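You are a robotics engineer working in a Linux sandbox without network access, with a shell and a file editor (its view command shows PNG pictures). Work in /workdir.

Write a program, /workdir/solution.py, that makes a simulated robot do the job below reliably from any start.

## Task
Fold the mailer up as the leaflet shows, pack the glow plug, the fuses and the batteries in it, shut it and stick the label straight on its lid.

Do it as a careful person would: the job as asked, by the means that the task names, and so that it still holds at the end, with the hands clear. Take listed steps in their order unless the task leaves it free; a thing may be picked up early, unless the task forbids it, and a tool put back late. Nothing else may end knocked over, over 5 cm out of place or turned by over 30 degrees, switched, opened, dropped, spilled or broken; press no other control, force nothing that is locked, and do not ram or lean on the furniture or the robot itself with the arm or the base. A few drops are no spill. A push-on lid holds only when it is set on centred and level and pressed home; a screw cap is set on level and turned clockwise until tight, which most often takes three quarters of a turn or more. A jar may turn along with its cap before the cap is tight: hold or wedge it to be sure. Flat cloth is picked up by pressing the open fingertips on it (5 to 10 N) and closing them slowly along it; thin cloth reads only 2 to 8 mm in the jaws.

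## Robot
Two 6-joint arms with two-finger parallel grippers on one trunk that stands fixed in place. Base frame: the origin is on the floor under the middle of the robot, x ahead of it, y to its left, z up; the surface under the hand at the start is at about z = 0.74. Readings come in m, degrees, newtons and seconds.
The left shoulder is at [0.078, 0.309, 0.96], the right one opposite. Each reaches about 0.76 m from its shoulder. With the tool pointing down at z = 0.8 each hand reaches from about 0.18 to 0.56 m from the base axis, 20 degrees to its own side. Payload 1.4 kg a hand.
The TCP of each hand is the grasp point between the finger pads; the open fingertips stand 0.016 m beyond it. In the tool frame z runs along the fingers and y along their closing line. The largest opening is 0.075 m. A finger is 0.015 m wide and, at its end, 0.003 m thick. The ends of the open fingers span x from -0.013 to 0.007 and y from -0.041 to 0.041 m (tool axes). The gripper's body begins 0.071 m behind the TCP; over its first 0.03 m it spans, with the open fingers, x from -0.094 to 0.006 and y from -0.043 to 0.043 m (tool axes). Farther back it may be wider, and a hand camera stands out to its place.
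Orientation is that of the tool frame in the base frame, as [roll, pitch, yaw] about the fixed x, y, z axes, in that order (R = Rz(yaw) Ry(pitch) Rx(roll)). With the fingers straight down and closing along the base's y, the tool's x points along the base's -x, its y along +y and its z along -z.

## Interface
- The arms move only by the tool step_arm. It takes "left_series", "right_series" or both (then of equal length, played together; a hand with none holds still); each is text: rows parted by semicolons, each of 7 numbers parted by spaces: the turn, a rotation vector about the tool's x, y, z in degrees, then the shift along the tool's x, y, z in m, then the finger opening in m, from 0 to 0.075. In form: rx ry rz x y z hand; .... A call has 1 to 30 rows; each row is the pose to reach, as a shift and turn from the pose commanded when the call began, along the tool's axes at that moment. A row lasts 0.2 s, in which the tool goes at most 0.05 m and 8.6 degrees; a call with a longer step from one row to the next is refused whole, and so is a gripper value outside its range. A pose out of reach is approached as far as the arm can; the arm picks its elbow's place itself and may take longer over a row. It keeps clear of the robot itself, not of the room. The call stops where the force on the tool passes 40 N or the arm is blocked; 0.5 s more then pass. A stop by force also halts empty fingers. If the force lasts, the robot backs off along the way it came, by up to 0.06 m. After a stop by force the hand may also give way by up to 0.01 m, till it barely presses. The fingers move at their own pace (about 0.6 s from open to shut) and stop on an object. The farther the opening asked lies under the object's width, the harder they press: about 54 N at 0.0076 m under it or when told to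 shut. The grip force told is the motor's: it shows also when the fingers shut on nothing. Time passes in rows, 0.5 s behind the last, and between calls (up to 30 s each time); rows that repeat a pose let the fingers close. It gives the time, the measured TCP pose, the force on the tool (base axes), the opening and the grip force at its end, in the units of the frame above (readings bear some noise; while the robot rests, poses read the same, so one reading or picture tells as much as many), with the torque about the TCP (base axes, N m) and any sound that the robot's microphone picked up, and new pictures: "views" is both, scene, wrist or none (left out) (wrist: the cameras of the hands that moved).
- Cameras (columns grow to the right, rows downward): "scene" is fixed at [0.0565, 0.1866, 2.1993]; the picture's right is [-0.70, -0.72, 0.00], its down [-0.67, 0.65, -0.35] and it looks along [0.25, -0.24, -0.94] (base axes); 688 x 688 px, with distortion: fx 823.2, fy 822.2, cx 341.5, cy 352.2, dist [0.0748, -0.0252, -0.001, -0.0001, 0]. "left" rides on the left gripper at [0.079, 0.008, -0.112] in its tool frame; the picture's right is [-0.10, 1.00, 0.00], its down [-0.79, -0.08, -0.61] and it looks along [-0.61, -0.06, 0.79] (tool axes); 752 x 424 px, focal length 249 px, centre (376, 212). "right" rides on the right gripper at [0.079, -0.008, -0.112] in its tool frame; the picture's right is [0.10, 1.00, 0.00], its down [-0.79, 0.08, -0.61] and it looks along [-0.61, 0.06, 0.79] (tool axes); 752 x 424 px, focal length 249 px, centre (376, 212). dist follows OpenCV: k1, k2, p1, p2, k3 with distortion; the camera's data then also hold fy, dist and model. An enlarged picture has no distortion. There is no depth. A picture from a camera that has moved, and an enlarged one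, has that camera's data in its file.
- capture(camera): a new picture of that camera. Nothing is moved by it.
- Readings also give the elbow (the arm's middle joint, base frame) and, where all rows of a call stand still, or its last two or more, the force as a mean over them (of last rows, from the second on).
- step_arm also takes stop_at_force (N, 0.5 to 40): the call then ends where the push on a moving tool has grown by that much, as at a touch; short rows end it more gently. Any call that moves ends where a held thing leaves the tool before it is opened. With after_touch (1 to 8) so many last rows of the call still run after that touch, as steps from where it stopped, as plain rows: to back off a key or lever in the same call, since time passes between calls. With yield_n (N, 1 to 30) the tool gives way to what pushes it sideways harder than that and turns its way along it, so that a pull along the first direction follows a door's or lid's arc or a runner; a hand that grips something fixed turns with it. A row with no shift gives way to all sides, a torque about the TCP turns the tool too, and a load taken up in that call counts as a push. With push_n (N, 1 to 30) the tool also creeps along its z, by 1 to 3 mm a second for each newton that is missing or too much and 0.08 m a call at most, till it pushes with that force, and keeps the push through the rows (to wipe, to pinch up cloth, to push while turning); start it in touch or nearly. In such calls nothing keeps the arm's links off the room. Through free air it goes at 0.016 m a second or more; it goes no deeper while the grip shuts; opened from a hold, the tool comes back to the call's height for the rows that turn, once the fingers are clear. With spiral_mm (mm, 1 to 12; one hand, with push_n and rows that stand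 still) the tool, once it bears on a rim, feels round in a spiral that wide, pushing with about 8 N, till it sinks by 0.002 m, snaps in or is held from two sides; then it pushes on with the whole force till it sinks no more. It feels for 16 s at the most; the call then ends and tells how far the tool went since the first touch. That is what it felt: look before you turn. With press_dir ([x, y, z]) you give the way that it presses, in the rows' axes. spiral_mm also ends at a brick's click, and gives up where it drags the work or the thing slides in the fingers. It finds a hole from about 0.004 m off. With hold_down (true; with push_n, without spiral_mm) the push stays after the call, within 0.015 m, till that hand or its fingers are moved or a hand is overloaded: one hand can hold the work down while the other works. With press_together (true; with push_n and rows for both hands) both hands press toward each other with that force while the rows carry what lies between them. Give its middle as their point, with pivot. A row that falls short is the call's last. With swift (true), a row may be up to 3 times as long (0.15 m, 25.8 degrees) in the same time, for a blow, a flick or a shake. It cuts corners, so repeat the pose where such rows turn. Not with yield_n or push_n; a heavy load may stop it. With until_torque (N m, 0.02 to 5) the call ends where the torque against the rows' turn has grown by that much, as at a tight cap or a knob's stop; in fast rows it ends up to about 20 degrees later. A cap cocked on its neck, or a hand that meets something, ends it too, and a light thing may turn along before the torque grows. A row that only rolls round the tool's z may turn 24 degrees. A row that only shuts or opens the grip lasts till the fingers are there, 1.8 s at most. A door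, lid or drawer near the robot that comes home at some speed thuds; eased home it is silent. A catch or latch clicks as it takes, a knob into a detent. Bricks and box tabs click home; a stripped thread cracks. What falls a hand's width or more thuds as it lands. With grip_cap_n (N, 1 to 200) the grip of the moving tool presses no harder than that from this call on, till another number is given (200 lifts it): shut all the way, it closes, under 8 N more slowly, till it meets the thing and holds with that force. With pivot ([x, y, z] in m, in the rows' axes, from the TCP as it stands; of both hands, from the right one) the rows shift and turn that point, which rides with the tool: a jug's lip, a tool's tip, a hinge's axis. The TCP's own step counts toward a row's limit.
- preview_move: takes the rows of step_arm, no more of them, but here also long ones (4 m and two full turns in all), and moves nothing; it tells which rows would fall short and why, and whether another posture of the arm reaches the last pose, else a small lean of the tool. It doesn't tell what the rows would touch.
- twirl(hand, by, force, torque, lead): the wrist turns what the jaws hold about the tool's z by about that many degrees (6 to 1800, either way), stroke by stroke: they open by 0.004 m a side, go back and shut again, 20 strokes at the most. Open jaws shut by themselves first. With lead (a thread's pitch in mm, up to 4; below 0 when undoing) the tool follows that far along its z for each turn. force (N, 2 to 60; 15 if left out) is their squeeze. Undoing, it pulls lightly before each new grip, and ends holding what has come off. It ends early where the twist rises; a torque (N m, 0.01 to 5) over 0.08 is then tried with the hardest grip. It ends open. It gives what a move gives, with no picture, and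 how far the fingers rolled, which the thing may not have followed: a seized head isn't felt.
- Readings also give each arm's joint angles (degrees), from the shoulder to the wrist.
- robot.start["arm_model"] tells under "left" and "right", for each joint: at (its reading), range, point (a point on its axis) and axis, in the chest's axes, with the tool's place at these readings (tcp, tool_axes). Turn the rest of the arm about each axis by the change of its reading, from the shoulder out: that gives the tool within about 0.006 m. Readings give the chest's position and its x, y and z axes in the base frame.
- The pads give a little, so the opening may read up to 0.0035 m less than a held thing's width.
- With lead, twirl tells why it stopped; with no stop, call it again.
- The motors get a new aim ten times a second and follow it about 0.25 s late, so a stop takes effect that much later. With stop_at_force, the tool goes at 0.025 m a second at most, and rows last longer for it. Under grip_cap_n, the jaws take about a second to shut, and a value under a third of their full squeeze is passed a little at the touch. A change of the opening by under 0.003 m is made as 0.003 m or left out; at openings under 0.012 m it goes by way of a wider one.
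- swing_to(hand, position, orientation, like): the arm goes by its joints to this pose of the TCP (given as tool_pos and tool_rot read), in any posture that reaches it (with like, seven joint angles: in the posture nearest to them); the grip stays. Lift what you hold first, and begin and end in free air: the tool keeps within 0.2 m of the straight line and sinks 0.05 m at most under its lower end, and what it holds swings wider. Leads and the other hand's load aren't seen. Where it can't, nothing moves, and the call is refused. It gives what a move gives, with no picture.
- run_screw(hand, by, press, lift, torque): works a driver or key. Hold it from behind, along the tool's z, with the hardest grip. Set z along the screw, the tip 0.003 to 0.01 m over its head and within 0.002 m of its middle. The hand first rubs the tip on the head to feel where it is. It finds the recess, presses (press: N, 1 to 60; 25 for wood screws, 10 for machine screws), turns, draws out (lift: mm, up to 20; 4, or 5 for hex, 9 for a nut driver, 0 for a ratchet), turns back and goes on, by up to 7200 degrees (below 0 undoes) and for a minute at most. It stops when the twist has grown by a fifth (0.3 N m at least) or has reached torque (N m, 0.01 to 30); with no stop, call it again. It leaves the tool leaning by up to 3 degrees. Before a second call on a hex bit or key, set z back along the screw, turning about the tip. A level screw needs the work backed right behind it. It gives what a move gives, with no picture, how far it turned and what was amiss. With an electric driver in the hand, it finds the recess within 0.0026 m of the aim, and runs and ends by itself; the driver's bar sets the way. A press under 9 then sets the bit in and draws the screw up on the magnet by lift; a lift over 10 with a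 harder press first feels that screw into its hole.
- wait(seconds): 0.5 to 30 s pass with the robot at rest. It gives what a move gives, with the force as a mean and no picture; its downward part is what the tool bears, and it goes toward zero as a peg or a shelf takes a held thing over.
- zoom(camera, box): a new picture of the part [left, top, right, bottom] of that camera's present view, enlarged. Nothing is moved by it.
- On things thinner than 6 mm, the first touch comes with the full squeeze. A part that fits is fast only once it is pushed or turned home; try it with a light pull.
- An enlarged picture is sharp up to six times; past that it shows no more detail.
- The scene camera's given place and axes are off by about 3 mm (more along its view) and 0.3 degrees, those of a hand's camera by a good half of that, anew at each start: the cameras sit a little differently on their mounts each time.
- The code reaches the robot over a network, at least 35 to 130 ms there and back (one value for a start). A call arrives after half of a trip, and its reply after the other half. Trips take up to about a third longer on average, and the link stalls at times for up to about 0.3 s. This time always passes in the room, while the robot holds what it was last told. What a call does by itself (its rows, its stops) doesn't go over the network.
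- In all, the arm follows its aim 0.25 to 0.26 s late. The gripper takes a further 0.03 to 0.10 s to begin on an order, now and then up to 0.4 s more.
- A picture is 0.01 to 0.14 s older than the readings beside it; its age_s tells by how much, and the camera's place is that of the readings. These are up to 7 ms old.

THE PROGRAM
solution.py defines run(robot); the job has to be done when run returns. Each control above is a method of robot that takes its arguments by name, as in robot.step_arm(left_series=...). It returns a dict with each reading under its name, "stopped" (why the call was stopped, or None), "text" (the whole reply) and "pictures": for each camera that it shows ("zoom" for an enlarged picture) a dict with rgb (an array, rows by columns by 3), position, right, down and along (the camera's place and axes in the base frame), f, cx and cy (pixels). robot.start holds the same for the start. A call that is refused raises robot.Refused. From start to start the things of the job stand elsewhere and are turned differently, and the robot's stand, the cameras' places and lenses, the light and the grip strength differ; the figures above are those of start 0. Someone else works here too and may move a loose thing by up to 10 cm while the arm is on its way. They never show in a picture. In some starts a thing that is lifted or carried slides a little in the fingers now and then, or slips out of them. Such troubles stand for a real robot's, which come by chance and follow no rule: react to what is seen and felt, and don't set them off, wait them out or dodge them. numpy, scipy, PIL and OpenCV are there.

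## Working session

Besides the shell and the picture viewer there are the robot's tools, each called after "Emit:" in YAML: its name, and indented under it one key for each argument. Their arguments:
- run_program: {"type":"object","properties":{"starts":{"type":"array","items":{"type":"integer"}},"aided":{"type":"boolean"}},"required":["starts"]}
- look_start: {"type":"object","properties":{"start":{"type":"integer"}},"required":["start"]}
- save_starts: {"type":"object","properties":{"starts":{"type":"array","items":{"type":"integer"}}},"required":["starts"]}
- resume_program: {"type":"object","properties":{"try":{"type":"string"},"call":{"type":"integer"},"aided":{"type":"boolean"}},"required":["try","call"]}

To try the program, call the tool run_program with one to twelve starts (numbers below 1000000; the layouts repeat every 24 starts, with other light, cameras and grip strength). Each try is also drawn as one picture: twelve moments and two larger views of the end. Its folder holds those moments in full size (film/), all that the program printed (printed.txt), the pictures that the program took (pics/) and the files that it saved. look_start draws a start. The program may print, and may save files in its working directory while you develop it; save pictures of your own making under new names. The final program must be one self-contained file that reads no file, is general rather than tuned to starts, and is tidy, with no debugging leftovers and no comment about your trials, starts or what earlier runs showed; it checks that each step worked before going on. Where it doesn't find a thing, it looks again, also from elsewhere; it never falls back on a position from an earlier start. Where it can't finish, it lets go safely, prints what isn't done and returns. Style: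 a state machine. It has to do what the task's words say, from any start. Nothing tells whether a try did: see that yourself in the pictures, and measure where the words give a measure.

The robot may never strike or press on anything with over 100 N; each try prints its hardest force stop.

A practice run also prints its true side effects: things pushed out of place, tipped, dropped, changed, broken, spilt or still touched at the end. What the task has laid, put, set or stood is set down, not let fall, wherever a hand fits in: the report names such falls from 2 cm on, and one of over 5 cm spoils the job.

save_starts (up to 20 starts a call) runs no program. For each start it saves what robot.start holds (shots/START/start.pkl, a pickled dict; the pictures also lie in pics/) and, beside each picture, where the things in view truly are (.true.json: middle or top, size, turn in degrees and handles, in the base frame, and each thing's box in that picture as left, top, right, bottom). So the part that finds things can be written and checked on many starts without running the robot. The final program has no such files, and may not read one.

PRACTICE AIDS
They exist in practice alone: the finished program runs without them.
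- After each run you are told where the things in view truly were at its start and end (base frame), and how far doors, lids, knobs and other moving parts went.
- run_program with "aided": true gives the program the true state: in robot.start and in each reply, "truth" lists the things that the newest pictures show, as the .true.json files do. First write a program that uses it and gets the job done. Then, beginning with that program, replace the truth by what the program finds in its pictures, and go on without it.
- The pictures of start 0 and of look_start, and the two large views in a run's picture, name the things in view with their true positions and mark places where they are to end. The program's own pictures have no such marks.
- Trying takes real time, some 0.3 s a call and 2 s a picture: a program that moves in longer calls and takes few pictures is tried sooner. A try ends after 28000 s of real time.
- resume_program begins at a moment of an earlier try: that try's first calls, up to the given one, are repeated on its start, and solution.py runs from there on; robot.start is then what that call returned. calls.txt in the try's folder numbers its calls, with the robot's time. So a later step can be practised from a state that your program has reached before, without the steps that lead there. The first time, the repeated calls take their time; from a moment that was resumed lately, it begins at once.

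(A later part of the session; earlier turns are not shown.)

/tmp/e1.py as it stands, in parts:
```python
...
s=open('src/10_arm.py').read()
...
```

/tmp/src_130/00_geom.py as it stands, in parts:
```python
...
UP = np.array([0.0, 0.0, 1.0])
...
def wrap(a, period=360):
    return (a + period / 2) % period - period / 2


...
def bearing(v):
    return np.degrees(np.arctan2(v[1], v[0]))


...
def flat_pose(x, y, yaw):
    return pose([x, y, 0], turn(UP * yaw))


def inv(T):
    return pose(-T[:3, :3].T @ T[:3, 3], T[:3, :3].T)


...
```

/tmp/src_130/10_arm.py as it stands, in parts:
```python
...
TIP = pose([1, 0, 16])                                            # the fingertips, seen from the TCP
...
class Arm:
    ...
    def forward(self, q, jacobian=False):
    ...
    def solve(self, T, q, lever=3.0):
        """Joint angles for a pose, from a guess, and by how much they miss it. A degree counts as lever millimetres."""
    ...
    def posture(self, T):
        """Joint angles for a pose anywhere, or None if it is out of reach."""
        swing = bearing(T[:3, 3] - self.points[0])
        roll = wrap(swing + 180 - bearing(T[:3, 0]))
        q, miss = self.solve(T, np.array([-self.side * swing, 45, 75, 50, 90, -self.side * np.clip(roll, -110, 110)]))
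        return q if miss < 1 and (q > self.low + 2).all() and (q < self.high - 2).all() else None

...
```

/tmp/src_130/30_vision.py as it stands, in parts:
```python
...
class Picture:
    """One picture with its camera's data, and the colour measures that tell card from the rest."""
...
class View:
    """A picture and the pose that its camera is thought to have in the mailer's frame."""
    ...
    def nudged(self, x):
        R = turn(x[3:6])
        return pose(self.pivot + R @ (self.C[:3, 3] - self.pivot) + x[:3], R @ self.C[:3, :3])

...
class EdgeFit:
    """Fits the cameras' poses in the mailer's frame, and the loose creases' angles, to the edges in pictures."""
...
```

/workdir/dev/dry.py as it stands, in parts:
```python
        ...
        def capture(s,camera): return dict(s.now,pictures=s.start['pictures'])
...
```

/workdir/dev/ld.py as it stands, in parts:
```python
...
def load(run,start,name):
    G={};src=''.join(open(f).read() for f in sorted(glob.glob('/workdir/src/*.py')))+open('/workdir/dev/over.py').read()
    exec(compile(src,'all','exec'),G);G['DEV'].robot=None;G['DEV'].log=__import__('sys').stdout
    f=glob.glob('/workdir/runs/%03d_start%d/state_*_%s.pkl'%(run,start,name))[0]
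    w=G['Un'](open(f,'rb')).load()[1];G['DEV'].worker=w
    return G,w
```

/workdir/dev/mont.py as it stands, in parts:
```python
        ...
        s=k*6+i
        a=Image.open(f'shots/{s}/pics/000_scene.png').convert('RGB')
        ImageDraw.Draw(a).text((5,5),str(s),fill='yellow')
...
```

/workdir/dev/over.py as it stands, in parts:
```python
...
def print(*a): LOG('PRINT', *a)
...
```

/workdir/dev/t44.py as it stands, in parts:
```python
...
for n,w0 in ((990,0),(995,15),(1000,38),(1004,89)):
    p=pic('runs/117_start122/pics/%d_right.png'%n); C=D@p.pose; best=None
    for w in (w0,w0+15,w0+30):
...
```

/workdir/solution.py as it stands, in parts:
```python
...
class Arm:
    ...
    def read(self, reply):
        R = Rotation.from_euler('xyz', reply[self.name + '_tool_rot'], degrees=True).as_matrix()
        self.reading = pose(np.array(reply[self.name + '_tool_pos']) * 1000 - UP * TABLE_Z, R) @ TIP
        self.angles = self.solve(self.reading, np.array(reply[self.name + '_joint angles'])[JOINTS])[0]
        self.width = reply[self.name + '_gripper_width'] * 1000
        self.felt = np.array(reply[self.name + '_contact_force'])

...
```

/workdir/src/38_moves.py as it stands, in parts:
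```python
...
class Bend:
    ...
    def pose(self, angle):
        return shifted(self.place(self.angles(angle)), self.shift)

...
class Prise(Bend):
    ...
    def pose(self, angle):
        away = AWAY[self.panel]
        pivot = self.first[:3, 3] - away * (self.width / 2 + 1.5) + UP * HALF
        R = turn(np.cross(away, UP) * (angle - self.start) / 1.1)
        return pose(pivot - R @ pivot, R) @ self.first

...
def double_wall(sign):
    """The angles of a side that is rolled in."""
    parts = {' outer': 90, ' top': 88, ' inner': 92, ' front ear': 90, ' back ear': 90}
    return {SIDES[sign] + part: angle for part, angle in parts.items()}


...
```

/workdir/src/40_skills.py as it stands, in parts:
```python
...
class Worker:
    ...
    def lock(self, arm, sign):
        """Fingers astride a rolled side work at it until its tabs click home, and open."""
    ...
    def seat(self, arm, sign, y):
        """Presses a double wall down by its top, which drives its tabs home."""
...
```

View /workdir/dev/b.png

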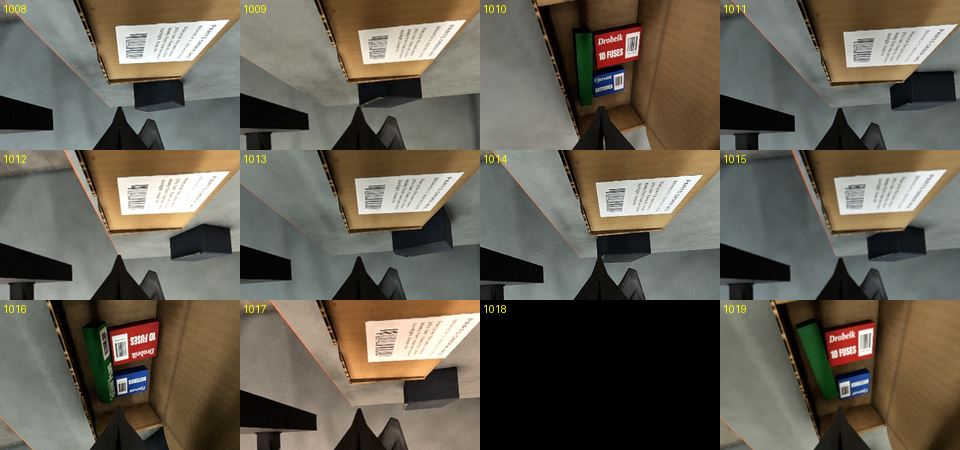

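View /workdir/dev/a.png

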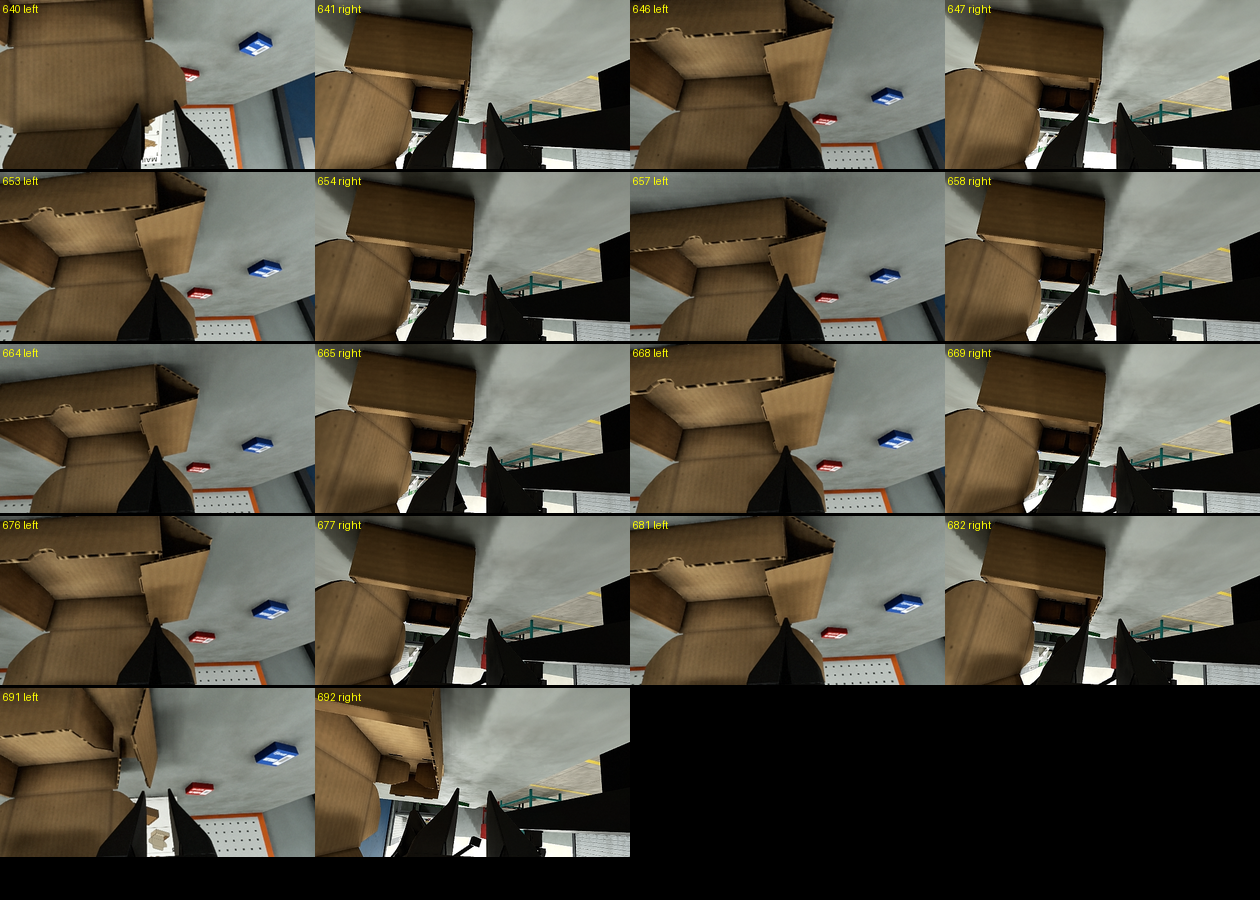

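```bash
cd /workdir && ls runs/130_start1018/pics | grep png | tr '\n' ' ' | sed 's/_left.png/L/g;s/_right.png/R/g;s/_scene.png/S/g' | cut -c400-700; echo; sed -n 555,605p runs/130_start1018/calls.txt | awk '{printf "%s:%s:%s ",$1,$2,substr($4,1,4)}'; python3 - <<'E'
from PIL import Image,ImageDraw
N=[(589,'left'),(590,'right'),(596,'left'),(597,'right'),(600,'left'),(601,'right')]
o=Image.new('RGB',(1260,2*237))
d='/workdir/runs/130_start1018/pics/'
for k,(m,c) in enumerate(N):
        im=Image.open(d+'%d_%s.png'%(m,c)).convert('RGB').resize((420,237),Image.LANCZOS);ImageDraw.Draw(im).text((3,3),'%d %s'%(m,c),fill='yellow')
        o.paste(im,(k//2*420,k%2*237))
o.save('/workdir/dev/a.png')
E
cat dev/x9.py; sed -n 1,74p dev/over.py | cut -c1-220
```

```text
 466L 467R 471L 472R 476L 477R 487L 488R 492L 493R 497L 498R 509L 510R 513L 514R 517L 518R 522L 523R 527L 528R 534L 535R 550L 551R 555L 556R 566L 567R 575L 576R 589L 590R 596L 597R 600L 601R 640L 641R 646L 647R 653L 654R 657L 658R 664L 665R 668L 669R 676L 677R 681L 682R 691L 692R 693S 694L 695R 705L 

555:820.7:step 556:824.1:step 557:825.6:step 558:827.4:step 559:829.2:step 560:831.0:step 561:834.5:step 562:836.0:step 563:837.8:step 564:839.6:step 565:842.4:step 566:845.5:step 567:847.2:step 568:849.4:step 569:851.2:step 570:854.6:step 571:857.8:step 572:859.5:step 573:860.9:step 574:862.7:step 575:865.9:step 576:870.0:step 577:871.5:step 578:873.3:step 579:875.2:step 580:878.4:step 581:880.0:step 582:881.4:step 583:882.2:step 584:884.8:step 585:885.8:step 586:886.9:wait 587:887.0:capt 588:887.2:capt 589:890.2:step 590:891.2:wait 591:892.1:swin 592:893.2:wait 593:893.3:capt 594:893.4:capt 595:896.4:step 596:897.4:step 597:898.6:step 598:899.9:step 599:901.0:wait 600:901.1:capt 601:901.2:capt 602:902.7:step 603:903.8:wait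 604:903.9:capt 605:904.0:capt _step=Job.step
def step(self,state):
    n=DEV.n;t=time.time();A=dict(self.angles);new=_step(self,state)
    if DEV.n>n or getattr(DEV,'dry',0) and state!='take_stock' and time.time()-t>1:
        DEV.states=getattr(DEV,'states',0)+1;M=self.mailer.M;T=true_angles()
        LOG('--',state,*(['>',new] if new!='take_stock' else []),'|',*['%s=%.0f%s'%(short(k),v,'(%.0f)'%T[k] if k in T else '') for k,v in self.angles.items() if abs(v-A[k])>3 or abs(v-T.get(k,v))>6],'@%.0f,%.0f,%.0f'%(M[0,3],M[1,3],bearing(M[:3,0])),*([true_place()] if T else []),'c%d'%(DEV.n+DEV.snap))
        if not getattr(DEV,'dry',0):
            if DEV.snap: SNAP(230)
            SAVE('%s%d'%(new,DEV.n))
    return 'done' if new in DEV.stop else new
Job.step=step;DEV.stop=();DEV.snap=True
def experiment(robot):
    w,name=begin(robot,Job)
    if name: Job.survey=lambda self:name.rstrip('0123456789').replace('done','take_stock')
    w.run()


# ======== DEV OVERLAY
import os, io, time, pickle, base64, zlib, traceback
np.set_printoptions(precision=1, suppress=True, linewidth=200)
DEV = type('D', (), {})()
DEV.log = None; DEV.n = 0; DEV.t = 0; DEV.truth = {}; DEV.live = {}; DEV.k = 0; DEV.worker = None; DEV.trace = 0; DEV.pics = True; DEV.more = 0; DEV.keys = set(); DEV.keyed = 0
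def LOG(*a):
    if DEV.log is None: DEV.log = open('log.txt', 'w')
    __import__('builtins').print('%5.1f' % DEV.t, *[('%.1f' % x if isinstance(x, (float, np.floating)) else x) for x in a], file=DEV.log, flush=True)
def start_number():
    import re
    return int(re.findall(r'start(\d+)', os.getcwd())[-1])
def variant(): return start_number() // 24
def short(n): return ''.join(w[0].upper() if w in ('left', 'right') else w[:2] for w in n.split()).replace('frea', 'F').replace('baea', 'B')
TN = {'front': 'front wall', 'back': 'back wall', 'lid': 'lid', 'flap': 'tuck flap'}
for _s in ('left ', 'right '):
    TN.update({_s + 'front ear': _s + 'front ear', _s + 'back ear': _s + 'back ear', _s + 'outer': _s + 'outer wall', _s + 'top': _s + 'wall top', _s + 'inner': _s + 'inner wall', _s + 'wing': _s + 'lid wing'})
def true_angles(): return {n: DEV.live['mailer ' + TN[n]]['now'] for n in PANELS[1:] if 'mailer ' + TN[n] in DEV.live}
def fmt(a, lim=1.9): return ' '.join('%s=%.0f' % (short(n), v) for n, v in a.items() if abs(v) > lim)
def true_place():
    m = DEV.live.get('mailer')
    return '' if m is None else '@%.0f,%.0f,%.0f t%.0f' % (m['centre'][0] * 1000, m['centre'][1] * 1000, m['yaw'], m['tilt'])
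class Proxy:
    def __init__(s, r): s.r = r; s.start = r.start; s.Refused = r.Refused; s.note(r.start)
    def note(s, x):
        DEV.t = x.get('t', DEV.t)
        if x.get('truth') is not None:
            DEV.live = {t['name']: t for t in x['truth']}; DEV.truth.update(DEV.live)
    def __getattr__(s, n):
        def f(**k):
            t0 = DEV.t; x = getattr(s.r, n)(**k); DEV.n += 1; s.note(x)
            if x.get('stopped'): LOG('STOPPED', x['stopped'])
            new = set(x) - DEV.keys; DEV.keys |= new
            DEV.keyed = 1
            for line in x.get('text', '').split('\n') if n in ('step_arm', 'swing_to') else ():
                if line.strip() and not line.startswith(('t:', 'left_', 'right_', 'chest', 'stopped')) and 'joints allow' not in line and 'stops so far' not in line  and (getattr(DEV, 'alltext', 0) or not re.match(r'(pla
            if new and DEV.n > 1 and getattr(DEV, 'alltext', 0): LOG('KEYS', {k: x[k] for k in new if k not in ('text', 'pictures', 'truth') and not k.startswith(('left_', 'right_'))})
            return x
        return f
def hull(opening):
    P = [finger_points(opening)[::7]]; w = 46 + opening * .32
    P.append([(x, y, z) for x in np.linspace(-95, 5, 9) for y in np.linspace(-w, w, 8) for z in (-87, -106)])
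    P.append([(-45 + 30 * cos(a), 30 * sin(a), z) for a in range(0, 360, 30) for z in range(-110, -240, -15)])
    P.append([(x, y, z) for x in range(0, 101, 14) for y in (-22, 0, 22) for z in (-124, -150)])
    return np.vstack(P)
def card_gap(X, angles):
    best = (999, '')
    for n, F in panel_frames(angles).items():
        Y = apply(inv(F), X); d = np.hypot(np.maximum(outside(OUTLINE[n], Y), 0), Y[:, 2]).min() - HALF
        best = min(best, (d, n))
    return best
def REP(tag, *arms):
    w = DEV.worker; o = []
    for a in arms:
        o += [a.name[0], w.where(a)[:3, 3], 'aim', (inv(w.mailer.M) @ a.forward(a.aim))[:3, 3], 'F', w.mailer.M[:3, :3].T @ a.felt] + (['w', a.width] if a.width > 1 else [])
    LOG(tag, *o, '|', fmt(true_angles()), true_place())
def TRUE(arm):
    w = DEV.worker; k = w.mailer; p = w.rig.picture(arm.name); A = {**k.angles, **true_angles()}
    C = inv(k.M) @ k.camera(p); mount = inv(arm.forward(arm.angles)) @ p.pose @ pose(k.x[k.MOUNTS[arm.name]])
    g = EdgeFit([View(p, C)], np.diag([8, 8, 8, 3, 3, 3]) ** 2, A, {}, np.zeros(6), [30, 20, 12, 8, 5, 3, 3])
    LOG('      true', (g.views[0].nudged(g.x) @ inv(mount))[:3, 3], g.x[3:6], g.matched, g.missed, fmt(true_angles()))
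def TC(*names):
    m = DEV.live.get('mailer') or DEV.truth['mailer']; M = flat_pose(m['centre'][0] * 1000, m['centre'][1] * 1000, m['yaw'])
    for n in names:
        t = DEV.live.get(n); c = None if t is None else np.array(t['centre']) * 1000 - UP * 740
        LOG('  truly', n, *([] if t is None else [c, 'in mailer', apply(inv(M), c), wrap(t['yaw'] - m['yaw']), 'tilt', t['tilt']]))
def who(): return '/'.join([f.name for f in traceback.extract_stack() if f.name in dir(Job)][2:])
def dev_snap(tag):
    w = DEV.worker; t = DEV.live.get('label')
    if getattr(DEV, 'snaps', 0): w.rig.picture('right'); SNAP(110, w.label.T[:3, 3]); t = DEV.live.get('label')
    return tag, apply(inv(w.label.T), w.right.true_pose()[:3, 3]), w.right.width, None if t is None else (np.array(t['centre']) * 1000, t['yaw'], t['tilt'])
def SNAP(r=170, p=None):
    w = DEV.worker
```

View /workdir/dev/a.png

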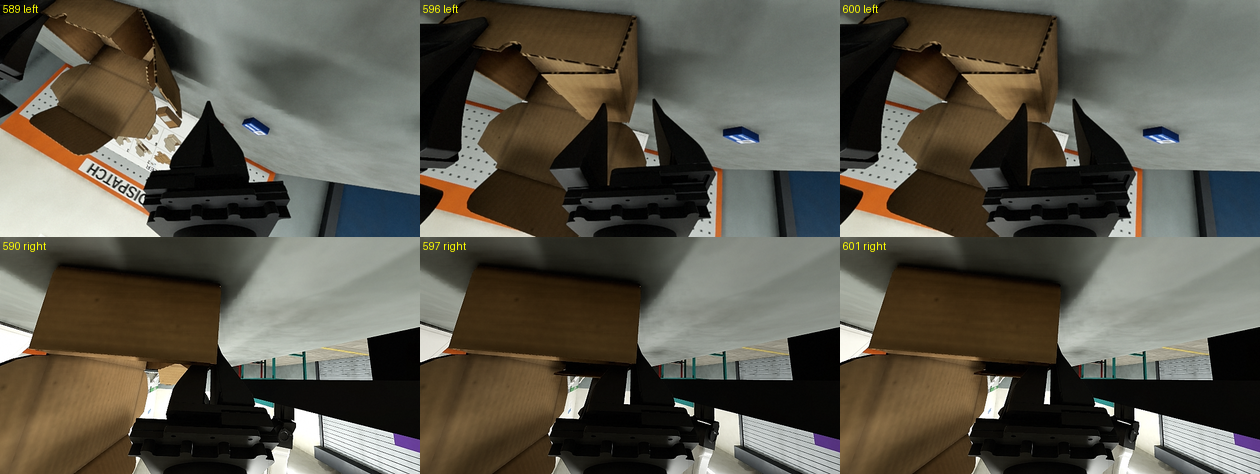

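```bash
cd /workdir && cp solution.py /tmp/solution_130.py && sed 's/DEV.snap=True/DEV.snap=False/' dev/x9.py > dev/x9b.py && python3 - <<'E'
import sys; sys.path.insert(0,'dev')
from ed import *
print(open('src/40_skills.py').read().split('def lock(')[1].split('def seat(')[0])
E
python3 dev/mk.py x9b.py; cat dev/wv.sh
```

```text
self, arm, sign):
        """Fingers astride a rolled side work at it until its tabs click home, and open."""
        place = np.minimum(arm.true_pose()[:3, 3], [np.inf, np.inf, 20])
        for pinch in (8, 6, 10, 5, 8):
            self.squeeze(arm, sign, place)
            if 4 < arm.width < 11:
                self.mailer.expect(double_wall(sign), 0)
                if self.tabs[sign] + self.rig.clicks < 2:
                    self.draw_down(arm, pinch)
            if arm.width < 4 or self.rig.clicks:
                break
            path = Path(arm).to(arm.true_pose()).grip(arm.width + 6).dwell()
            self.rig.play(path.by(UP * (20 - path.pose[2, 3]), step=5).dwell() if path.pose[2, 3] > 27 else path)
        self.count_tabs(sign)
        self.rig.play(Path(arm).to(arm.true_pose(), rows=2).grip(arm.width + 22).dwell(2), grip_cap_n=200)

    def count_tabs(self, sign):
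        """Puts the clicks down to a side's tabs. Two of them lock it, and two locked sides the walls between them."""
        self.tabs[sign] += self.rig.clicks
        self.rig.clicks = 0
        if self.tabs[sign]:
            self.mailer.know(double_wall(sign), 3 * (self.tabs[sign] < 2))
        if min(self.tabs[1], self.tabs[-1]) >= 2:
            self.mailer.know(dict.fromkeys(WALLS, 90), 0)

    def squeeze(self, arm, sign, place):
        """Shuts a double wall. The hand rocks outward meanwhile, which lifts the tabs over the base."""
        inward, outward, upright = (pose(place, self.way(leaning(31, lean, sign))) for lean in (-7, 4, 0))
        self.rig.play(Path(arm).to(inward, step=10).grip(0).dwell(2).to(outward, rows=3).dwell().to(upright).dwell(), grip_cap_n=25)
        REP('squeezed', arm)

    def draw_down(self, arm, pinch):
        """Grips a shut double wall so lightly that the fingers slide down it, and take the inner wall along."""
        self.rig.play(Path(arm).to(arm.true_pose()).grip(arm.width + 4).dwell())
        self.rig.play(Path(arm).grip(0).dwell(4), grip_cap_n=pinch)
        REP('regripped %d' % pinch, arm)
        self.rig.play(Path(arm).by(-UP * 2, force=-UP * 21, rows=5).dwell())
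        REP('slid', arm)

    
#!/bin/bash
W=170 /workdir/dev/v.sh $1 $2 ${3:-0} ${4:-3000} "see[0-9]* \|resumed" | sed -E 's/(fr|ba|R[BF]|L[BF]|[RL]ou|[RL]to|[RL]in)=-?[0-9]+(\([0-9]*\))? ?//g; s/aim \[[^]]*\] //; s/ t-?[0-9]+$//'
```

Emit:
run_program:
  starts: [1018]
  aided: true

```text
start 1018: the program ran to its end; ended at 1429 s after 978 calls; force stops 1, the hardest at 40 N; side effects: none; picture: runs/131_start1018/film.png
truly, at the start (base frame, m): mailer middle [0.536, 0.057, 0.741], turned 133.0 degrees; glow plug middle [0.309, 0.243, 0.749], turned 146.0 degrees; mailer inside top [0.533, 0.054, 0.743], turned 133.0 degrees; fuses middle [0.671, 0.287, 0.748], turned 74.0 degrees; batteries middle [0.519, 0.287, 0.748], turned 74.0 degrees; label middle [0.327, -0.368, 0.815], turned -99.0 degrees; mailer right inner wall middle [0.408, 0.194, 0.741], turned to 0.0 degrees (shut 90.0, open 0.0); mailer right lid wing middle [0.341, 0.016, 0.741], turned to 0.0 degrees (shut 90.0, open 0.0); mailer right wall top middle [0.43, 0.17, 0.741], turned to 0.0 degrees (shut 90.0, open 0.0); mailer tuck flap middle [0.353, -0.113, 0.741], turned to -0.0 degrees (shut 90.0, open 0.0); mailer right outer wall middle [0.452, 0.147, 0.741], turned to -0.0 degrees (shut 90.0, open 0.0); mailer lid middle [0.412, -0.058, 0.741], turned to -0.0 degrees (shut 90.0, open 0.0); mailer right back ear middle [0.396, 0.084, 0.741], turned to 0.0 degrees (shut 90.0, open 0.0); mailer right front ear middle [0.519, 0.199, 0.741], turned to -0.0 degrees (shut 90.0, open 0.0); mailer back wall middle [0.473, -0.001, 0.741], turned to -0.0 degrees (shut 90.0, open 0.0); mailer left lid wing middle [0.482, -0.135, 0.741], turned to 0.0 degrees (shut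 90.0, open 0.0)
truly, at the end (base frame, m): label middle [0.422, -0.004, 0.799], turned -88.0 degrees; label feeder middle [0.368, -0.375, 0.777], turned -99.0 degrees; mailer right wall top middle [0.422, -0.093, 0.8], turned to 79.9 degrees (shut 90.0, open 0.0); mailer left wall top middle [0.415, 0.088, 0.799], turned to 92.8 degrees (shut 90.0, open 0.0); mailer left outer wall middle [0.415, 0.091, 0.771], turned to 89.5 degrees (shut 90.0, open 0.0); mailer right outer wall middle [0.423, -0.096, 0.771], turned to 89.6 degrees (shut 90.0, open 0.0); mailer right inner wall middle [0.422, -0.089, 0.772], turned to 99.3 degrees (shut 90.0, open 0.0); mailer left inner wall middle [0.416, 0.084, 0.771], turned to 86.5 degrees (shut 90.0, open 0.0); mailer right lid wing middle [0.423, -0.081, 0.776], turned to 99.3 degrees (shut 90.0, open 0.0); mailer left lid wing middle [0.417, 0.076, 0.776], turned to 100.2 degrees (shut 90.0, open 0.0); mailer front wall middle [0.362, -0.005, 0.77], turned to 89.4 degrees (shut 90.0, open 0.0); mailer tuck flap middle [0.365, -0.005, 0.769], turned to 88.0 degrees (shut 90.0, open 0.0); mailer lid middle [0.42, -0.003, 0.797], turned to 91.5 degrees (shut 90.0, open 0.0); mailer back wall middle [0.475, 0.0, 0.771], turned to 90.9 degrees (shut 90.0, open 0.0)
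truly, parts that move: mailer right inner wall turns from 90 (shut) to 0 (open) degrees: 0 at the start, -0.9 to 105.7 on the way, 99.3 at the end; mailer right lid wing turns from 90 (shut) to 0 (open) degrees: 0 at the start, 0 to 172 on the way, 99.3 at the end; mailer right wall top turns from 90 (shut) to 0 (open) degrees: 0 at the start, -0.1 to 99.1 on the way, 79.9 at the end; mailer tuck flap turns from 90 (shut) to 0 (open) degrees: -0 at the start, -0 to 114.3 on the way, 88 at the end; mailer right outer wall turns from 90 (shut) to 0 (open) degrees: -0 at the start, -0 to 91 on the way, 89.6 at the end; mailer lid turns from 90 (shut) to 0 (open) degrees: -0 at the start, -12.5 to 91.5 on the way, 91.5 at the end; mailer right back ear turns from 90 (shut) to 0 (open) degrees: 0 at the start, 0 to 148.9 on the way, 89.5 at the end; mailer right front ear turns from 90 (shut) to 0 (open) degrees: -0 at the start, -2.9 to 168.7 on the way, 89.5 at the end
```

```bash
cd /workdir && sed -n 530,586p runs/130_start1018/calls.txt | awk '{printf "%s:%.1f:%s ",$1,$2-p,substr($4,1,2);p=$2}'; echo; sed -n 106,160p dev/over.py | grep -n -A22 "def begin" | cut -c1-260; grep -n "squeezed\|regripped\|slid\|at155\|curled\|click\|rolled" runs/131_start1018/log.txt | sed -E 's/(R[BF]|[RL]wi|fl|li)=-?[0-9]+ ?//g' | cut -c1-200
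```

```text
530:789.8:st 531:1.1:wa 532:0.8:st 533:2.2:st 534:1.4:st 535:2.4:st 536:1.1:wa 537:1.1:wa 538:0.1:ca 539:0.1:ca 540:2.8:st 541:1.9:st 542:1.0:st 543:1.8:st 544:1.1:wa 545:0.1:ca 546:0.1:ca 547:2.4:st 548:1.1:wa 549:0.1:ca 550:0.1:ca 551:2.4:st 552:2.2:st 553:1.6:st 554:0.7:st 555:1.2:st 556:3.4:st 557:1.5:st 558:1.8:st 559:1.8:st 560:1.8:st 561:3.5:st 562:1.5:st 563:1.8:st 564:1.8:st 565:2.8:st 566:3.1:st 567:1.7:st 568:2.2:st 569:1.8:st 570:3.4:st 571:3.2:st 572:1.7:st 573:1.4:st 574:1.8:st 575:3.2:st 576:4.1:st 577:1.5:st 578:1.8:st 579:1.9:st 580:3.2:st 581:1.6:st 582:1.4:st 583:0.8:st 584:2.6:st 585:1.0:st 586:1.1:wa 
35:def begin(robot, make):
36-    """returns (worker, name of the saved state or None)"""
37-    DEV.robot = Proxy(robot)
38-    if DEV.t > 0.5:
39-        key = min((k for k in STATES if k[0] == start_number()), key=lambda k: abs(k[1] - DEV.t * 10))
40-        name, DEV.worker, DEV.n, DEV.k, sc, tr = Un(io.BytesIO(zlib.decompress(base64.b64decode(STATES[key])))).load()
41-        DEV.scene = Picture.__new__(Picture); DEV.scene.__dict__ = sc; DEV.truth = {**tr, **DEV.truth}; LOG('resumed', key, name)
42-        for k, v in dict(front_enough=70, wings_enough=86, leeway=1, cramped=False, packing=True, styles=[DEV.worker.__dict__.get("style")]).items(): DEV.worker.__dict__.setdefault(k, v)
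43-        for t in DEV.worker.things: t.__dict__.setdefault("overlooked", 0)
44-        DEV.worker.rig.clicks = 0; DEV.worker.rig.resting = True; w = DEV.worker
45-        if not hasattr(w, 'things'): w.cartons, w.label = goods(), Label(); w.things = w.cartons + [w.label]
46-        for a in w.rig.arms.values(): a.__dict__.setdefault('shape', HAND_POINTS); a.low[2] = 34
47-        return DEV.worker, name
48-    DEV.worker = make(DEV.robot)
49-    return DEV.worker, None
50-def print(*a): LOG('PRINT', *a)
51-def run(robot):
52-    try: experiment(robot)
53-    except Exception: LOG('TRACE', [(f.name, f.lineno) for f in traceback.extract_tb(__import__('sys').exc_info()[2])], traceback.format_exc().strip().split('\n')[-1])
232:794.8 at155 est 87.9 86.9 r [100.5  -1.9  62.3] aim [98.7  0.4 65.5] F [ 4.3 -2.4  3.4] w 49.6 l [-75.2  -1.9  55.9] aim [-75.9  -2.3  57.5] F [ 0.1 -1.5 18. ] w 36.7 | Rou=90 Rto=64 Rin=11 LF=97 
233:799.1 curled r [88.1 -0.9 47.2] aim [87.  -0.  46.8] F [-0.1 -2.   5.2] w 34.5 | Rou=90 Rto=99 Rin=30 LF=97 LB=88 @437,64,-88 t0
235:800.5 rolled r [86.4  3.2 22.4] aim [84.  0. 16.] F [ 1.7 -1.6  6.3] w 29.8 | Rou=90 Rto=99 Rin=59 LF=97 LB=88 Lto=9 @437,64,-88 t0
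237:804.6 squeezed r [92.9  4.8 22.3] aim [86.   3.4 20. ] F [ 5.2 -4.1  1.2] w 9.2 | Rou=90 Rto=74 Rin=106 LF=98 LB=89 Lto=9 @438,64,-87 t0
238:807.5 regripped 8 r [95.5  5.9 23. ] aim [92.9  4.8 22.3] F [-3.4  3.1 -0.2] w 8.9 | Rou=90 Rto=79 Rin=101 LF=98 LB=89 Lto=9 @438,64,-87 t0
239:809.4 TEXT heard: click, click
240:809.4 slid r [92.9  3.4 20.4] aim [92.9  4.8 20.3] F [-0.7 -2.7 25.5] w 8.9 | Rou=90 Rto=80 Rin=101 LF=98 LB=90 Lto=9 @438,64,-87 t0
259:876.8 at155 est 90.5 87.8 l [-101.2   -5.6   58.9] aim [-97.9  -1.9  63.6] F [-4.1 -2.7  4.8] w 49.6 r [ 40.4 -54.1  37.2] aim [ 42.3 -54.   34.6] F [ 0.9  2.8 12.9] w 2.9 | fr=90 Rou=90 Rto=80 Ri
261:880.9 at155 est 91.7 87.8 l [-101.2   -5.5   58.7] aim [-98.1  -1.9  63.7] F [-4.3 -1.8  3.6] w 49.6 r [ 40.  -53.9  36.9] aim [ 41.8 -53.8  34.3] F [-0.2  2.7 12.6] w 2.9 | fr=90 Rou=90 Rto=80 Ri
262:886.2 curled l [-85.   -1.2  44.3] aim [-87.   -0.   46.8] F [ 0.4 -2.   3.1] w 34.8 | fr=90 Rou=90 Rto=80 Rin=99 LF=92 LB=90 Lou=90 Lto=99 Lin=30 @439,65,-87 t0
264:887.7 rolled l [-86.5   2.   24.9] aim [-84.   0.  16.] F [-1.4 -2.4 10. ] w 28.1 | fr=90 Rou=90 Rto=80 Rin=99 LF=92 LB=90 Lou=90 Lto=99 Lin=59 @439,65,-87 t0
265:891.6 squeezed l [-90.7   4.3  25. ] aim [-86.4   2.3  20. ] F [-3.3 -3.5  0. ] w 9.2 | fr=90 Rou=90 Rto=80 Rin=99 LF=90 LB=90 Lou=90 Lto=70 Lin=110 @440,64,-88 t0
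266:894.6 regripped 8 l [-93.5   3.   24.2] aim [-90.7   4.3  25. ] F [ 1.7  3.5 -0.6] w 9.0 | fr=90 Rou=90 Rto=80 Rin=99 LF=90 LB=90 Lou=90 Lto=79 Lin=101 @440,64,-88 t0
267:896.5 TEXT heard: click, click
268:896.5 slid l [-94.6   0.8  20. ] aim [-90.7   4.3  23. ] F [ 0.3 -2.8 28.1] w 9.0 | fr=90 Rou=90 Rto=80 Rin=99 LF=90 LB=90 Lou=90 Lto=80 Lin=100 @440,64,-88 t0
```

```bash
cd /workdir && cat > solution.py <<'E'
import numpy as np
def run(robot):
    s=robot.start
    print({k:s[k] for k in s if k.startswith('left_') and 'joint' not in k and 'elbow' not in k})
    T={}
    for c in ('left','right','scene'):
        r=robot.capture(camera=c)
        T.update({t['name']:t for t in r.get('truth') or []})
    print([(n[7:],round(t['now'])) for n,t in T.items() if 'now' in t], T.get('mailer'))
E
```

```text
(no output)
```

Emit:
resume_program:
  try: "130_start1018"
  call: 559
  aided: true

```text
start 1018: the program ran to its end; ended at 830 s after 3 calls; force stops 0; side effects: order mailer front is still touched; order mailer left side is still touched; order mailer left inner is still touched; picture: runs/132_start1018/film.png
truly, at the start (base frame, m): mailer middle [0.536, 0.057, 0.741], turned 133.0 degrees; glow plug middle [0.309, 0.243, 0.749], turned 146.0 degrees; mailer inside top [0.533, 0.054, 0.743], turned 133.0 degrees; fuses middle [0.671, 0.287, 0.748], turned 74.0 degrees; batteries middle [0.519, 0.287, 0.748], turned 74.0 degrees; label middle [0.327, -0.368, 0.815], turned -99.0 degrees; mailer right inner wall middle [0.408, 0.194, 0.741], turned to 0.0 degrees (shut 90.0, open 0.0); mailer right lid wing middle [0.341, 0.016, 0.741], turned to 0.0 degrees (shut 90.0, open 0.0); mailer right wall top middle [0.43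, 0.17, 0.741], turned to 0.0 degrees (shut 90.0, open 0.0); mailer tuck flap middle [0.353, -0.113, 0.741], turned to -0.0 degrees (shut 90.0, open 0.0); mailer right outer wall middle [0.452, 0.147, 0.741], turned to -0.0 degrees (shut 90.0, open 0.0); mailer lid middle [0.412, -0.058, 0.741], turned to -0.0 degrees (shut 90.0, open 0.0); mailer right back ear middle [0.396, 0.084, 0.741], turned to 0.0 degrees (shut 90.0, open 0.0); mailer right front ear middle [0.519, 0.199, 0.741], turned to -0.0 degrees (shut 90.0, open 0.0); mailer back wall middle [0.473, -0.001, 0.741], turned to -0.0 degrees (shut 90.0, open 0.0); mailer left lid wing middle [0.482, -0.135, 0.741], turned to 0.0 degrees (shut 90.0, open 0.0)
truly, at the end (base frame, m): mailer middle [0.446, 0.062, 0.741], turned -80.0 degrees; fuses middle [0.671, 0.287, 0.748], turned 74.0 degrees; batteries middle [0.541, 0.383, 0.748], turned 73.0 degrees; label middle [0.327, -0.368, 0.815], turned -99.0 degrees; mailer left inner wall middle [0.431, 0.147, 0.773], turned to 108.4 degrees (shut 90.0, open 0.0); mailer left outer wall middle [0.43, 0.154, 0.771], turned to 89.8 degrees (shut 90.0, open 0.0); mailer left front ear middle [0.399, 0.145, 0.77], turned to 89.5 degrees (shut 90.0, open 0.0); mailer left wall top middle [0.431, 0.151, 0.801], turned to 69.6 degrees (shut 90.0, open 0.0); mailer front wall middle [0.389, 0.052, 0.77], turned to 88.1 degrees (shut 90.0, open 0.0); mailer right inner wall middle [0.46, -0.023, 0.772], turned to 99.4 degrees (shut 90.0, open 0.0); mailer right wall top middle [0.461, -0.027, 0.8], turned to 79.8 degrees (shut 90.0, open 0.0); mailer right outer wall middle [0.461, -0.03, 0.771], turned to 89.6 degrees (shut 90.0, open 0.0); mailer left lid wing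 middle [0.49, 0.174, 0.855], turned to 0.1 degrees (shut 90.0, open 0.0); mailer back wall middle [0.503, 0.072, 0.771], turned to 87.7 degrees (shut 90.0, open 0.0); mailer lid middle [0.507, 0.072, 0.854], turned to -1.3 degrees (shut 90.0, open 0.0); mailer right lid wing middle [0.525, -0.029, 0.855], turned to 0.1 degrees (shut 90.0, open 0.0)
truly, parts that move: mailer right inner wall turns from 90 (shut) to 0 (open) degrees: 0 at the start, -1.6 to 107.9 on the way, 99.4 at the end; mailer right lid wing turns from 90 (shut) to 0 (open) degrees: 0 at the start, 0 to 0.1 on the way, 0.1 at the end; mailer right wall top turns from 90 (shut) to 0 (open) degrees: 0 at the start, -0.1 to 99.2 on the way, 79.8 at the end; mailer tuck flap turns from 90 (shut) to 0 (open) degrees: -0 at the start, -0 to 69.5 on the way, 33.3 at the end; mailer right outer wall turns from 90 (shut) to 0 (open) degrees: -0 at the start, -0 to 90.4 on the way, 89.6 at the end; mailer lid turns from 90 (shut) to 0 (open) degrees: -0 at the start, -5.1 to 12.9 on the way, -1.3 at the end; mailer right back ear turns from 90 (shut) to 0 (open) degrees: 0 at the start, 0 to 151.4 on the way, 89.5 at the end; mailer right front ear turns from 90 (shut) to 0 (open) degrees: -0 at the start, -3.1 to 148.9 on the way, 89.5 at the end
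{'left_tool_pos': [0.4242, 0.1511, 0.7704], 'left_tool_rot': [-177.2, 31.2, -164.2], 'left_contact_force': [3.9, -1.3, 10.9], 'left_moment': [0.02, -0.04, -0.15], 'left_gripper_width': 0.0111, 'left_grip_force': 7.4}
[('left inner wall', 108), ('left outer wall', 90), ('left front ear', 90), ('left wall top', 70), ('left back ear', 90), ('right front ear', 90), ('front wall', 88), ('right inner wall', 99), ('right wall top', 80), ('right outer wall', 90), ('left lid wing', 0), ('back wall', 88), ('lid', -1), ('right lid wing', 0)] {'name': 'mailer', 'centre': [0.446, 0.062, 0.741], 'size': [0.186, 0.113, 0.003], 'yaw': -80.0, 'tilt': 0, 'foot_top_z': [0.74, 0.743]}
```

```bash
cd /workdir && ls runs/132_start1018/pics | tail -7; ls runs/131_start1018 | grep state | tr '\n' ' ' | sed 's/state_1018_//g' | cut -c1-900; echo; sed -n 250,260p runs/131_start1018/log.txt | cut -c1-170; cat dev/ld.py; python3 - <<'E'
from PIL import Image
import glob
f=sorted(glob.glob('/workdir/runs/132_start1018/pics/*.png'))
o=Image.new('RGB',(1128,318))
for k,c in enumerate(('left','right')):
    o.paste(Image.open([x for x in f if c in x][-1]).convert('RGB').resize((564,318)),(564*k,0))
o.save('/workdir/dev/a.png')
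E
```

```text
614_left.json
614_left.png
615_right.json
615_right.png
616_scene.json
616_scene.png
10129_check_packing698.pkl 10168_take_stock705.pkl 10473_take_stock724.pkl 10696_check_packing739.pkl 10763_take_stock745.pkl 11053_take_stock764.pkl 11256_take_stock779.pkl 11486_check_packing794.pkl 11547_take_stock800.pkl 12052_take_stock835.pkl 121_take_stock11.pkl 1251_take_stock92.pkl 12574_take_stock870.pkl 12942_take_stock892.pkl 13359_take_stock917.pkl 13747_take_stock942.pkl 13993_take_stock957.pkl 14222_take_stock973.pkl 14289_done978.pkl 1581_take_stock117.pkl 1942_take_stock144.pkl 2234_take_stock167.pkl 2631_take_stock195.pkl 2887_take_stock216.pkl 3079_recover232.pkl 3219_take_stock245.pkl 330_take_stock25.pkl 3567_take_stock270.pkl 3828_take_stock291.pkl 4064_take_stock311.pkl 4476_take_stock332.pkl 4812_take_stock350.pkl 5119_take_stock371.pkl 5422_take_stock389.pkl 5722_take_stock408.pkl 6096_take_stock432.pkl 637_take_stock46.pkl 6395_take_stock450.pkl 6694_take_stock4

837.2    dwell l [-98.2  -4.  107. ] aim [-101.2   -0.   110.3] F [-1.8 -2.8  0.9] | fr=90 ba=89 RF=90 RB=90 Rou=90 Rto=80 Rin=100 Lto=24 Lin=7 @438,64,-87 t0
843.6   see60 lr ok 614/65 d1,-1,0 Rto=88(80) Rin=92(100) Lou=38() Lto=14()
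843.6 -- roll_sides | Rto=88(80) Rin=92(100) Lou=38 @431,57,-89 @438,65,-87 t0 c576
855.8   see61 lr ok 628/49 d1,-2,-0 Rto=88(80) Rin=92(100)
861.6 pinched r [ 38.9 -56.6  35.1] aim [ 40.  -56.6  32.8] F [ 1.5 -2.   2.3] w 2.9 | fr=90 ba=89 RF=90 RB=90 Rou=90 Rto=80 Rin=100 LF=93 @439,65,-87 t0
867.5   see62 lr ok 426/71 d-0,1,-0 Rto=88(80) Rin=92(99)
870.7 touch left outer [ 3.1 -1.2  2.2] F [-2.6  1.7  0.4]
873.8    !card -0 row 3 l:left inner 6
876.8   see63 lr ok 373/41 d-1,-0,-0 Rto=88(80) Rin=92(99) Lto=54(70) Lin=26(9)
876.8 at155 est 90.5 87.8 l [-101.2   -5.6   58.9] aim [-97.9  -1.9  63.6] F [-4.1 -2.7  4.8] w 49.6 r [ 40.4 -54.1  37.2] aim [ 42.3 -54.   34.6] F [ 0.9  2.8 12.9] w 2.
880.9   see64 lr ok 374/43 d-1,0,0 Rto=88(80) Rin=92(99) Lto=55(72) Lin=26(8)
# load(run,start,name) -> G, worker
import glob,io,pickle,numpy as np,os
def load(run,start,name):
    G={};src=''.join(open(f).read() for f in sorted(glob.glob('/workdir/src/*.py')))+open('/workdir/dev/over.py').read()
    exec(compile(src,'all','exec'),G);G['DEV'].robot=None;G['DEV'].log=__import__('sys').stdout
    f=glob.glob('/workdir/runs/%03d_start%d/state_*_%s.pkl'%(run,start,name))[0]
    w=G['Un'](open(f,'rb')).load()[1];G['DEV'].worker=w
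    return G,w
```

View /workdir/dev/a.png

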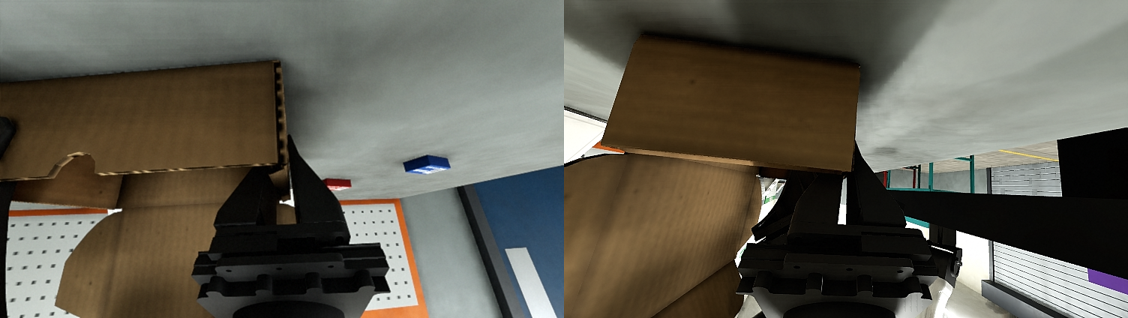

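```bash
cd /workdir && cat > dev/t60.py <<'E'
import sys,json;sys.path.insert(0,'/workdir/dev')
from ld import *
from PIL import Image
G,w=load(131,1018,'take_stock576');globals().update(G)
def pic(path,cam):
    d=json.load(open(path+'.json'));d['rgb']=np.array(Image.open(path+'.png').convert('RGB'));return Picture(d,cam,None)
p=pic('/workdir/runs/132_start1018/pics/614_left','left')
reading=pose(np.array([0.4242, 0.1511, 0.7704])*1000-UP*740,Rotation.from_euler('xyz',[-177.2, 31.2, -164.2],degrees=True).as_matrix())@TIP
mount=inv(reading)@p.pose;k=w.mailer;arm=w.left
def hand(p,A,M):
    r=p.pose@inv(mount);q=arm.solve(r,arm.posture(r) if arm.posture(r) is not None else arm.angles)[0]
    C=inv(M)@arm.forward(q+arm.offset)@mount@pose(k.x[k.MOUNTS['left']])
    g=EdgeFit([View(p,C)],np.diag([8,8,8,4,4,4])**2,A,{},np.zeros(6),[30,20,12,8,5,3,3])
    H=g.views[0].nudged(g.x)@inv(mount@pose(k.x[k.MOUNTS['left']]))
    print(H[:3,3],'y axis',H[:3,1].round(3).tolist(),'yaw of closing line %.1f'%wrap(bearing(H[:3,1]),180),'roll %.1f'%np.degrees(np.arcsin(H[2,1])),g.matched,g.missed,'q',q, 'read yaw',wrap(bearing(r[:3,1]),180).round(1))
A={**k.angles,**double_wall(-1),'left top':70,'left inner':108,'front':88,'back':88}
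hand(p,A,flat_pose(440,55,-82))
A2={**A,'left top':70,'left inner':9}
for n in (596,600): hand(pic('/workdir/runs/130_start1018/pics/%d_left'%n,'left'),A2,flat_pose(438,55,-85))
print(arm.offset,k.x[24:27])
E
python3 dev/t60.py; grep -h "squeezed\|regripped\|slid" runs/12[59]_*/log.txt | sed -E 's/aim \[[^]]*\] //; s/(fr|ba|R[BF]|L[BF]|[RL]ou|[RL]wi|fl|li)=-?[0-9]+ ?//g; s/@.*//' | awk '{print}' | grep -v "w 8\.[0-9]\|w 9\.[0-4]" | cut -c1-150 | head -30; grep -c "slid" runs/12[59]_*/log.txt | cut -d: -f2 | tr '\n' ' '
```

```text
  0.0 PRINT [-88.7   2.6  18.3] y axis [-1.0, -0.026, -0.001] yaw of closing line 1.5 roll -0.1 105 19 q [ 26.1  29.5 122.3   2.  108.   36.9] read yaw -75.7
  0.0 PRINT [-98.1  -5.3  58.9] y axis [-0.956, -0.015, -0.292] yaw of closing line 0.9 roll -17.0 215 93 q [ 17.6  18.1 130.6  -2.8  90.   36.5] read yaw -76.1
  0.0 PRINT [-98.2  -5.1  58.5] y axis [-0.956, -0.015, -0.293] yaw of closing line 0.9 roll -17.0 227 81 q [ 17.6  18.1 130.5  -2.7  90.   36.5] read yaw -76.1
  0.0 PRINT [ 2.  -0.5  0.8 -0.5  0.7 -3.7] [431.4  56.7 -88.8]
833.8 squeezed r [91.4  2.  37.1] F [ 8.2 -4.6  8.2] w 13.4 | Rto=74 Rin=95 Lto=9 
904.9 squeezed l [-90.    6.4  22.7] F [-4.2 -2.2  0.1] w 9.5 | Rto=80 Rin=99 Lto=69 Lin=110 
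805.2 squeezed r [89.5  1.3 35.5] F [ 6.1 -7.5  9.1] w 13.6 | Rto=74 Rin=95 
924.3 squeezed l [-87.3  -0.5  21.8] F [-4.8 -5.5  4.5] w 14.4 | Rto=82 Rin=97 Lto=72 Lin=99 
765.6 squeezed r [89.   4.6 25.7] F [ 5.6 -3.6  2.5] w 13.7 | Rto=71 Rin=101 Lto=10 
860.6 slid l [-91.4   5.    9.1] F [ 1.2  1.4 14.2] w 9.6 | Rto=82 Rin=97 Lto=80 Lin=100 
749.3 squeezed r [86.6  3.1 35.8] F [ 8.7 -4.9  5.8] w 16.6 | Rto=88 Rin=74 Lto=9 
754.2 squeezed r [86.2  8.7 29. ] F [ 8.4 -3.1  1.8] w 15.2 | Rto=75 Rin=94 Lto=9 
655.7 slid l [-93.1   0.2   8.9] F [-0.2  1.9 13.4] w 9.6 | Rto=81 Rin=99 Lto=81 Lin=99 
861.0 regripped 8 r [94.7  9.5 25. ] F [-0.4  1.3 -0.7] w 10.4 | Rto=69 Rin=109 Lto=11 
947.6 squeezed l [-90.1   4.4  26.2] F [-4.6 -4.3  5.1] w 11.5 | Rto=80 Rin=99 Lto=69 Lin=106 
627.4 squeezed r [91.1  3.2 25.9] F [ 6.1 -4.4  3.5] w 12.5 | Rto=70 Rin=104 Lto=9 
715.7 squeezed l [-88.1   6.3  23.9] F [-4.5 -3.3  3.8] w 12.8 | Rto=80 Rin=99 Lto=70 Lin=103 
716.5 squeezed l [-89.5   4.8  25.5] F [-3.5 -4.4  5.5] w 9.5 | Rto=80 Rin=99 Lto=69 Lin=110 
719.5 regripped 8 l [-90.6   5.8  25.8] F [2.1 3.  0.1] w 14.0 | Rto=80 Rin=99 Lto=72 Lin=101 
721.4 slid l [-92.2   1.1   7.5] F [ 0.4  3.1 13.6] w 14.0 | Rto=80 Rin=99 Lto=70 Lin=105 
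729.8 regripped 6 l [-93.   -5.4  10.6] F [-0.5  0.1  2.7] w 10.1 | Rto=80 Rin=99 Lto=69 Lin=110 
1007.1 regripped 8 l [-94.6   7.6  26.3] F [0.6 0.6 1.2] w 9.5 | Rto=81 Rin=98 Lto=80 Lin=101 
1009.1 slid l [-90.    4.6   7.8] F [ 1.9  2.1 13.6] w 9.5 | Rto=81 Rin=98 Lto=80 Lin=100 
999.2 squeezed l [-89.3   3.6  26.1] F [-5.  -4.3  5.3] w 13.7 | Rto=81 Rin=98 Lto=71 Lin=101 
2 2 2 2 0 2 2 0 2 2 2 2 2 3 2 2 6 2 2 2 
```

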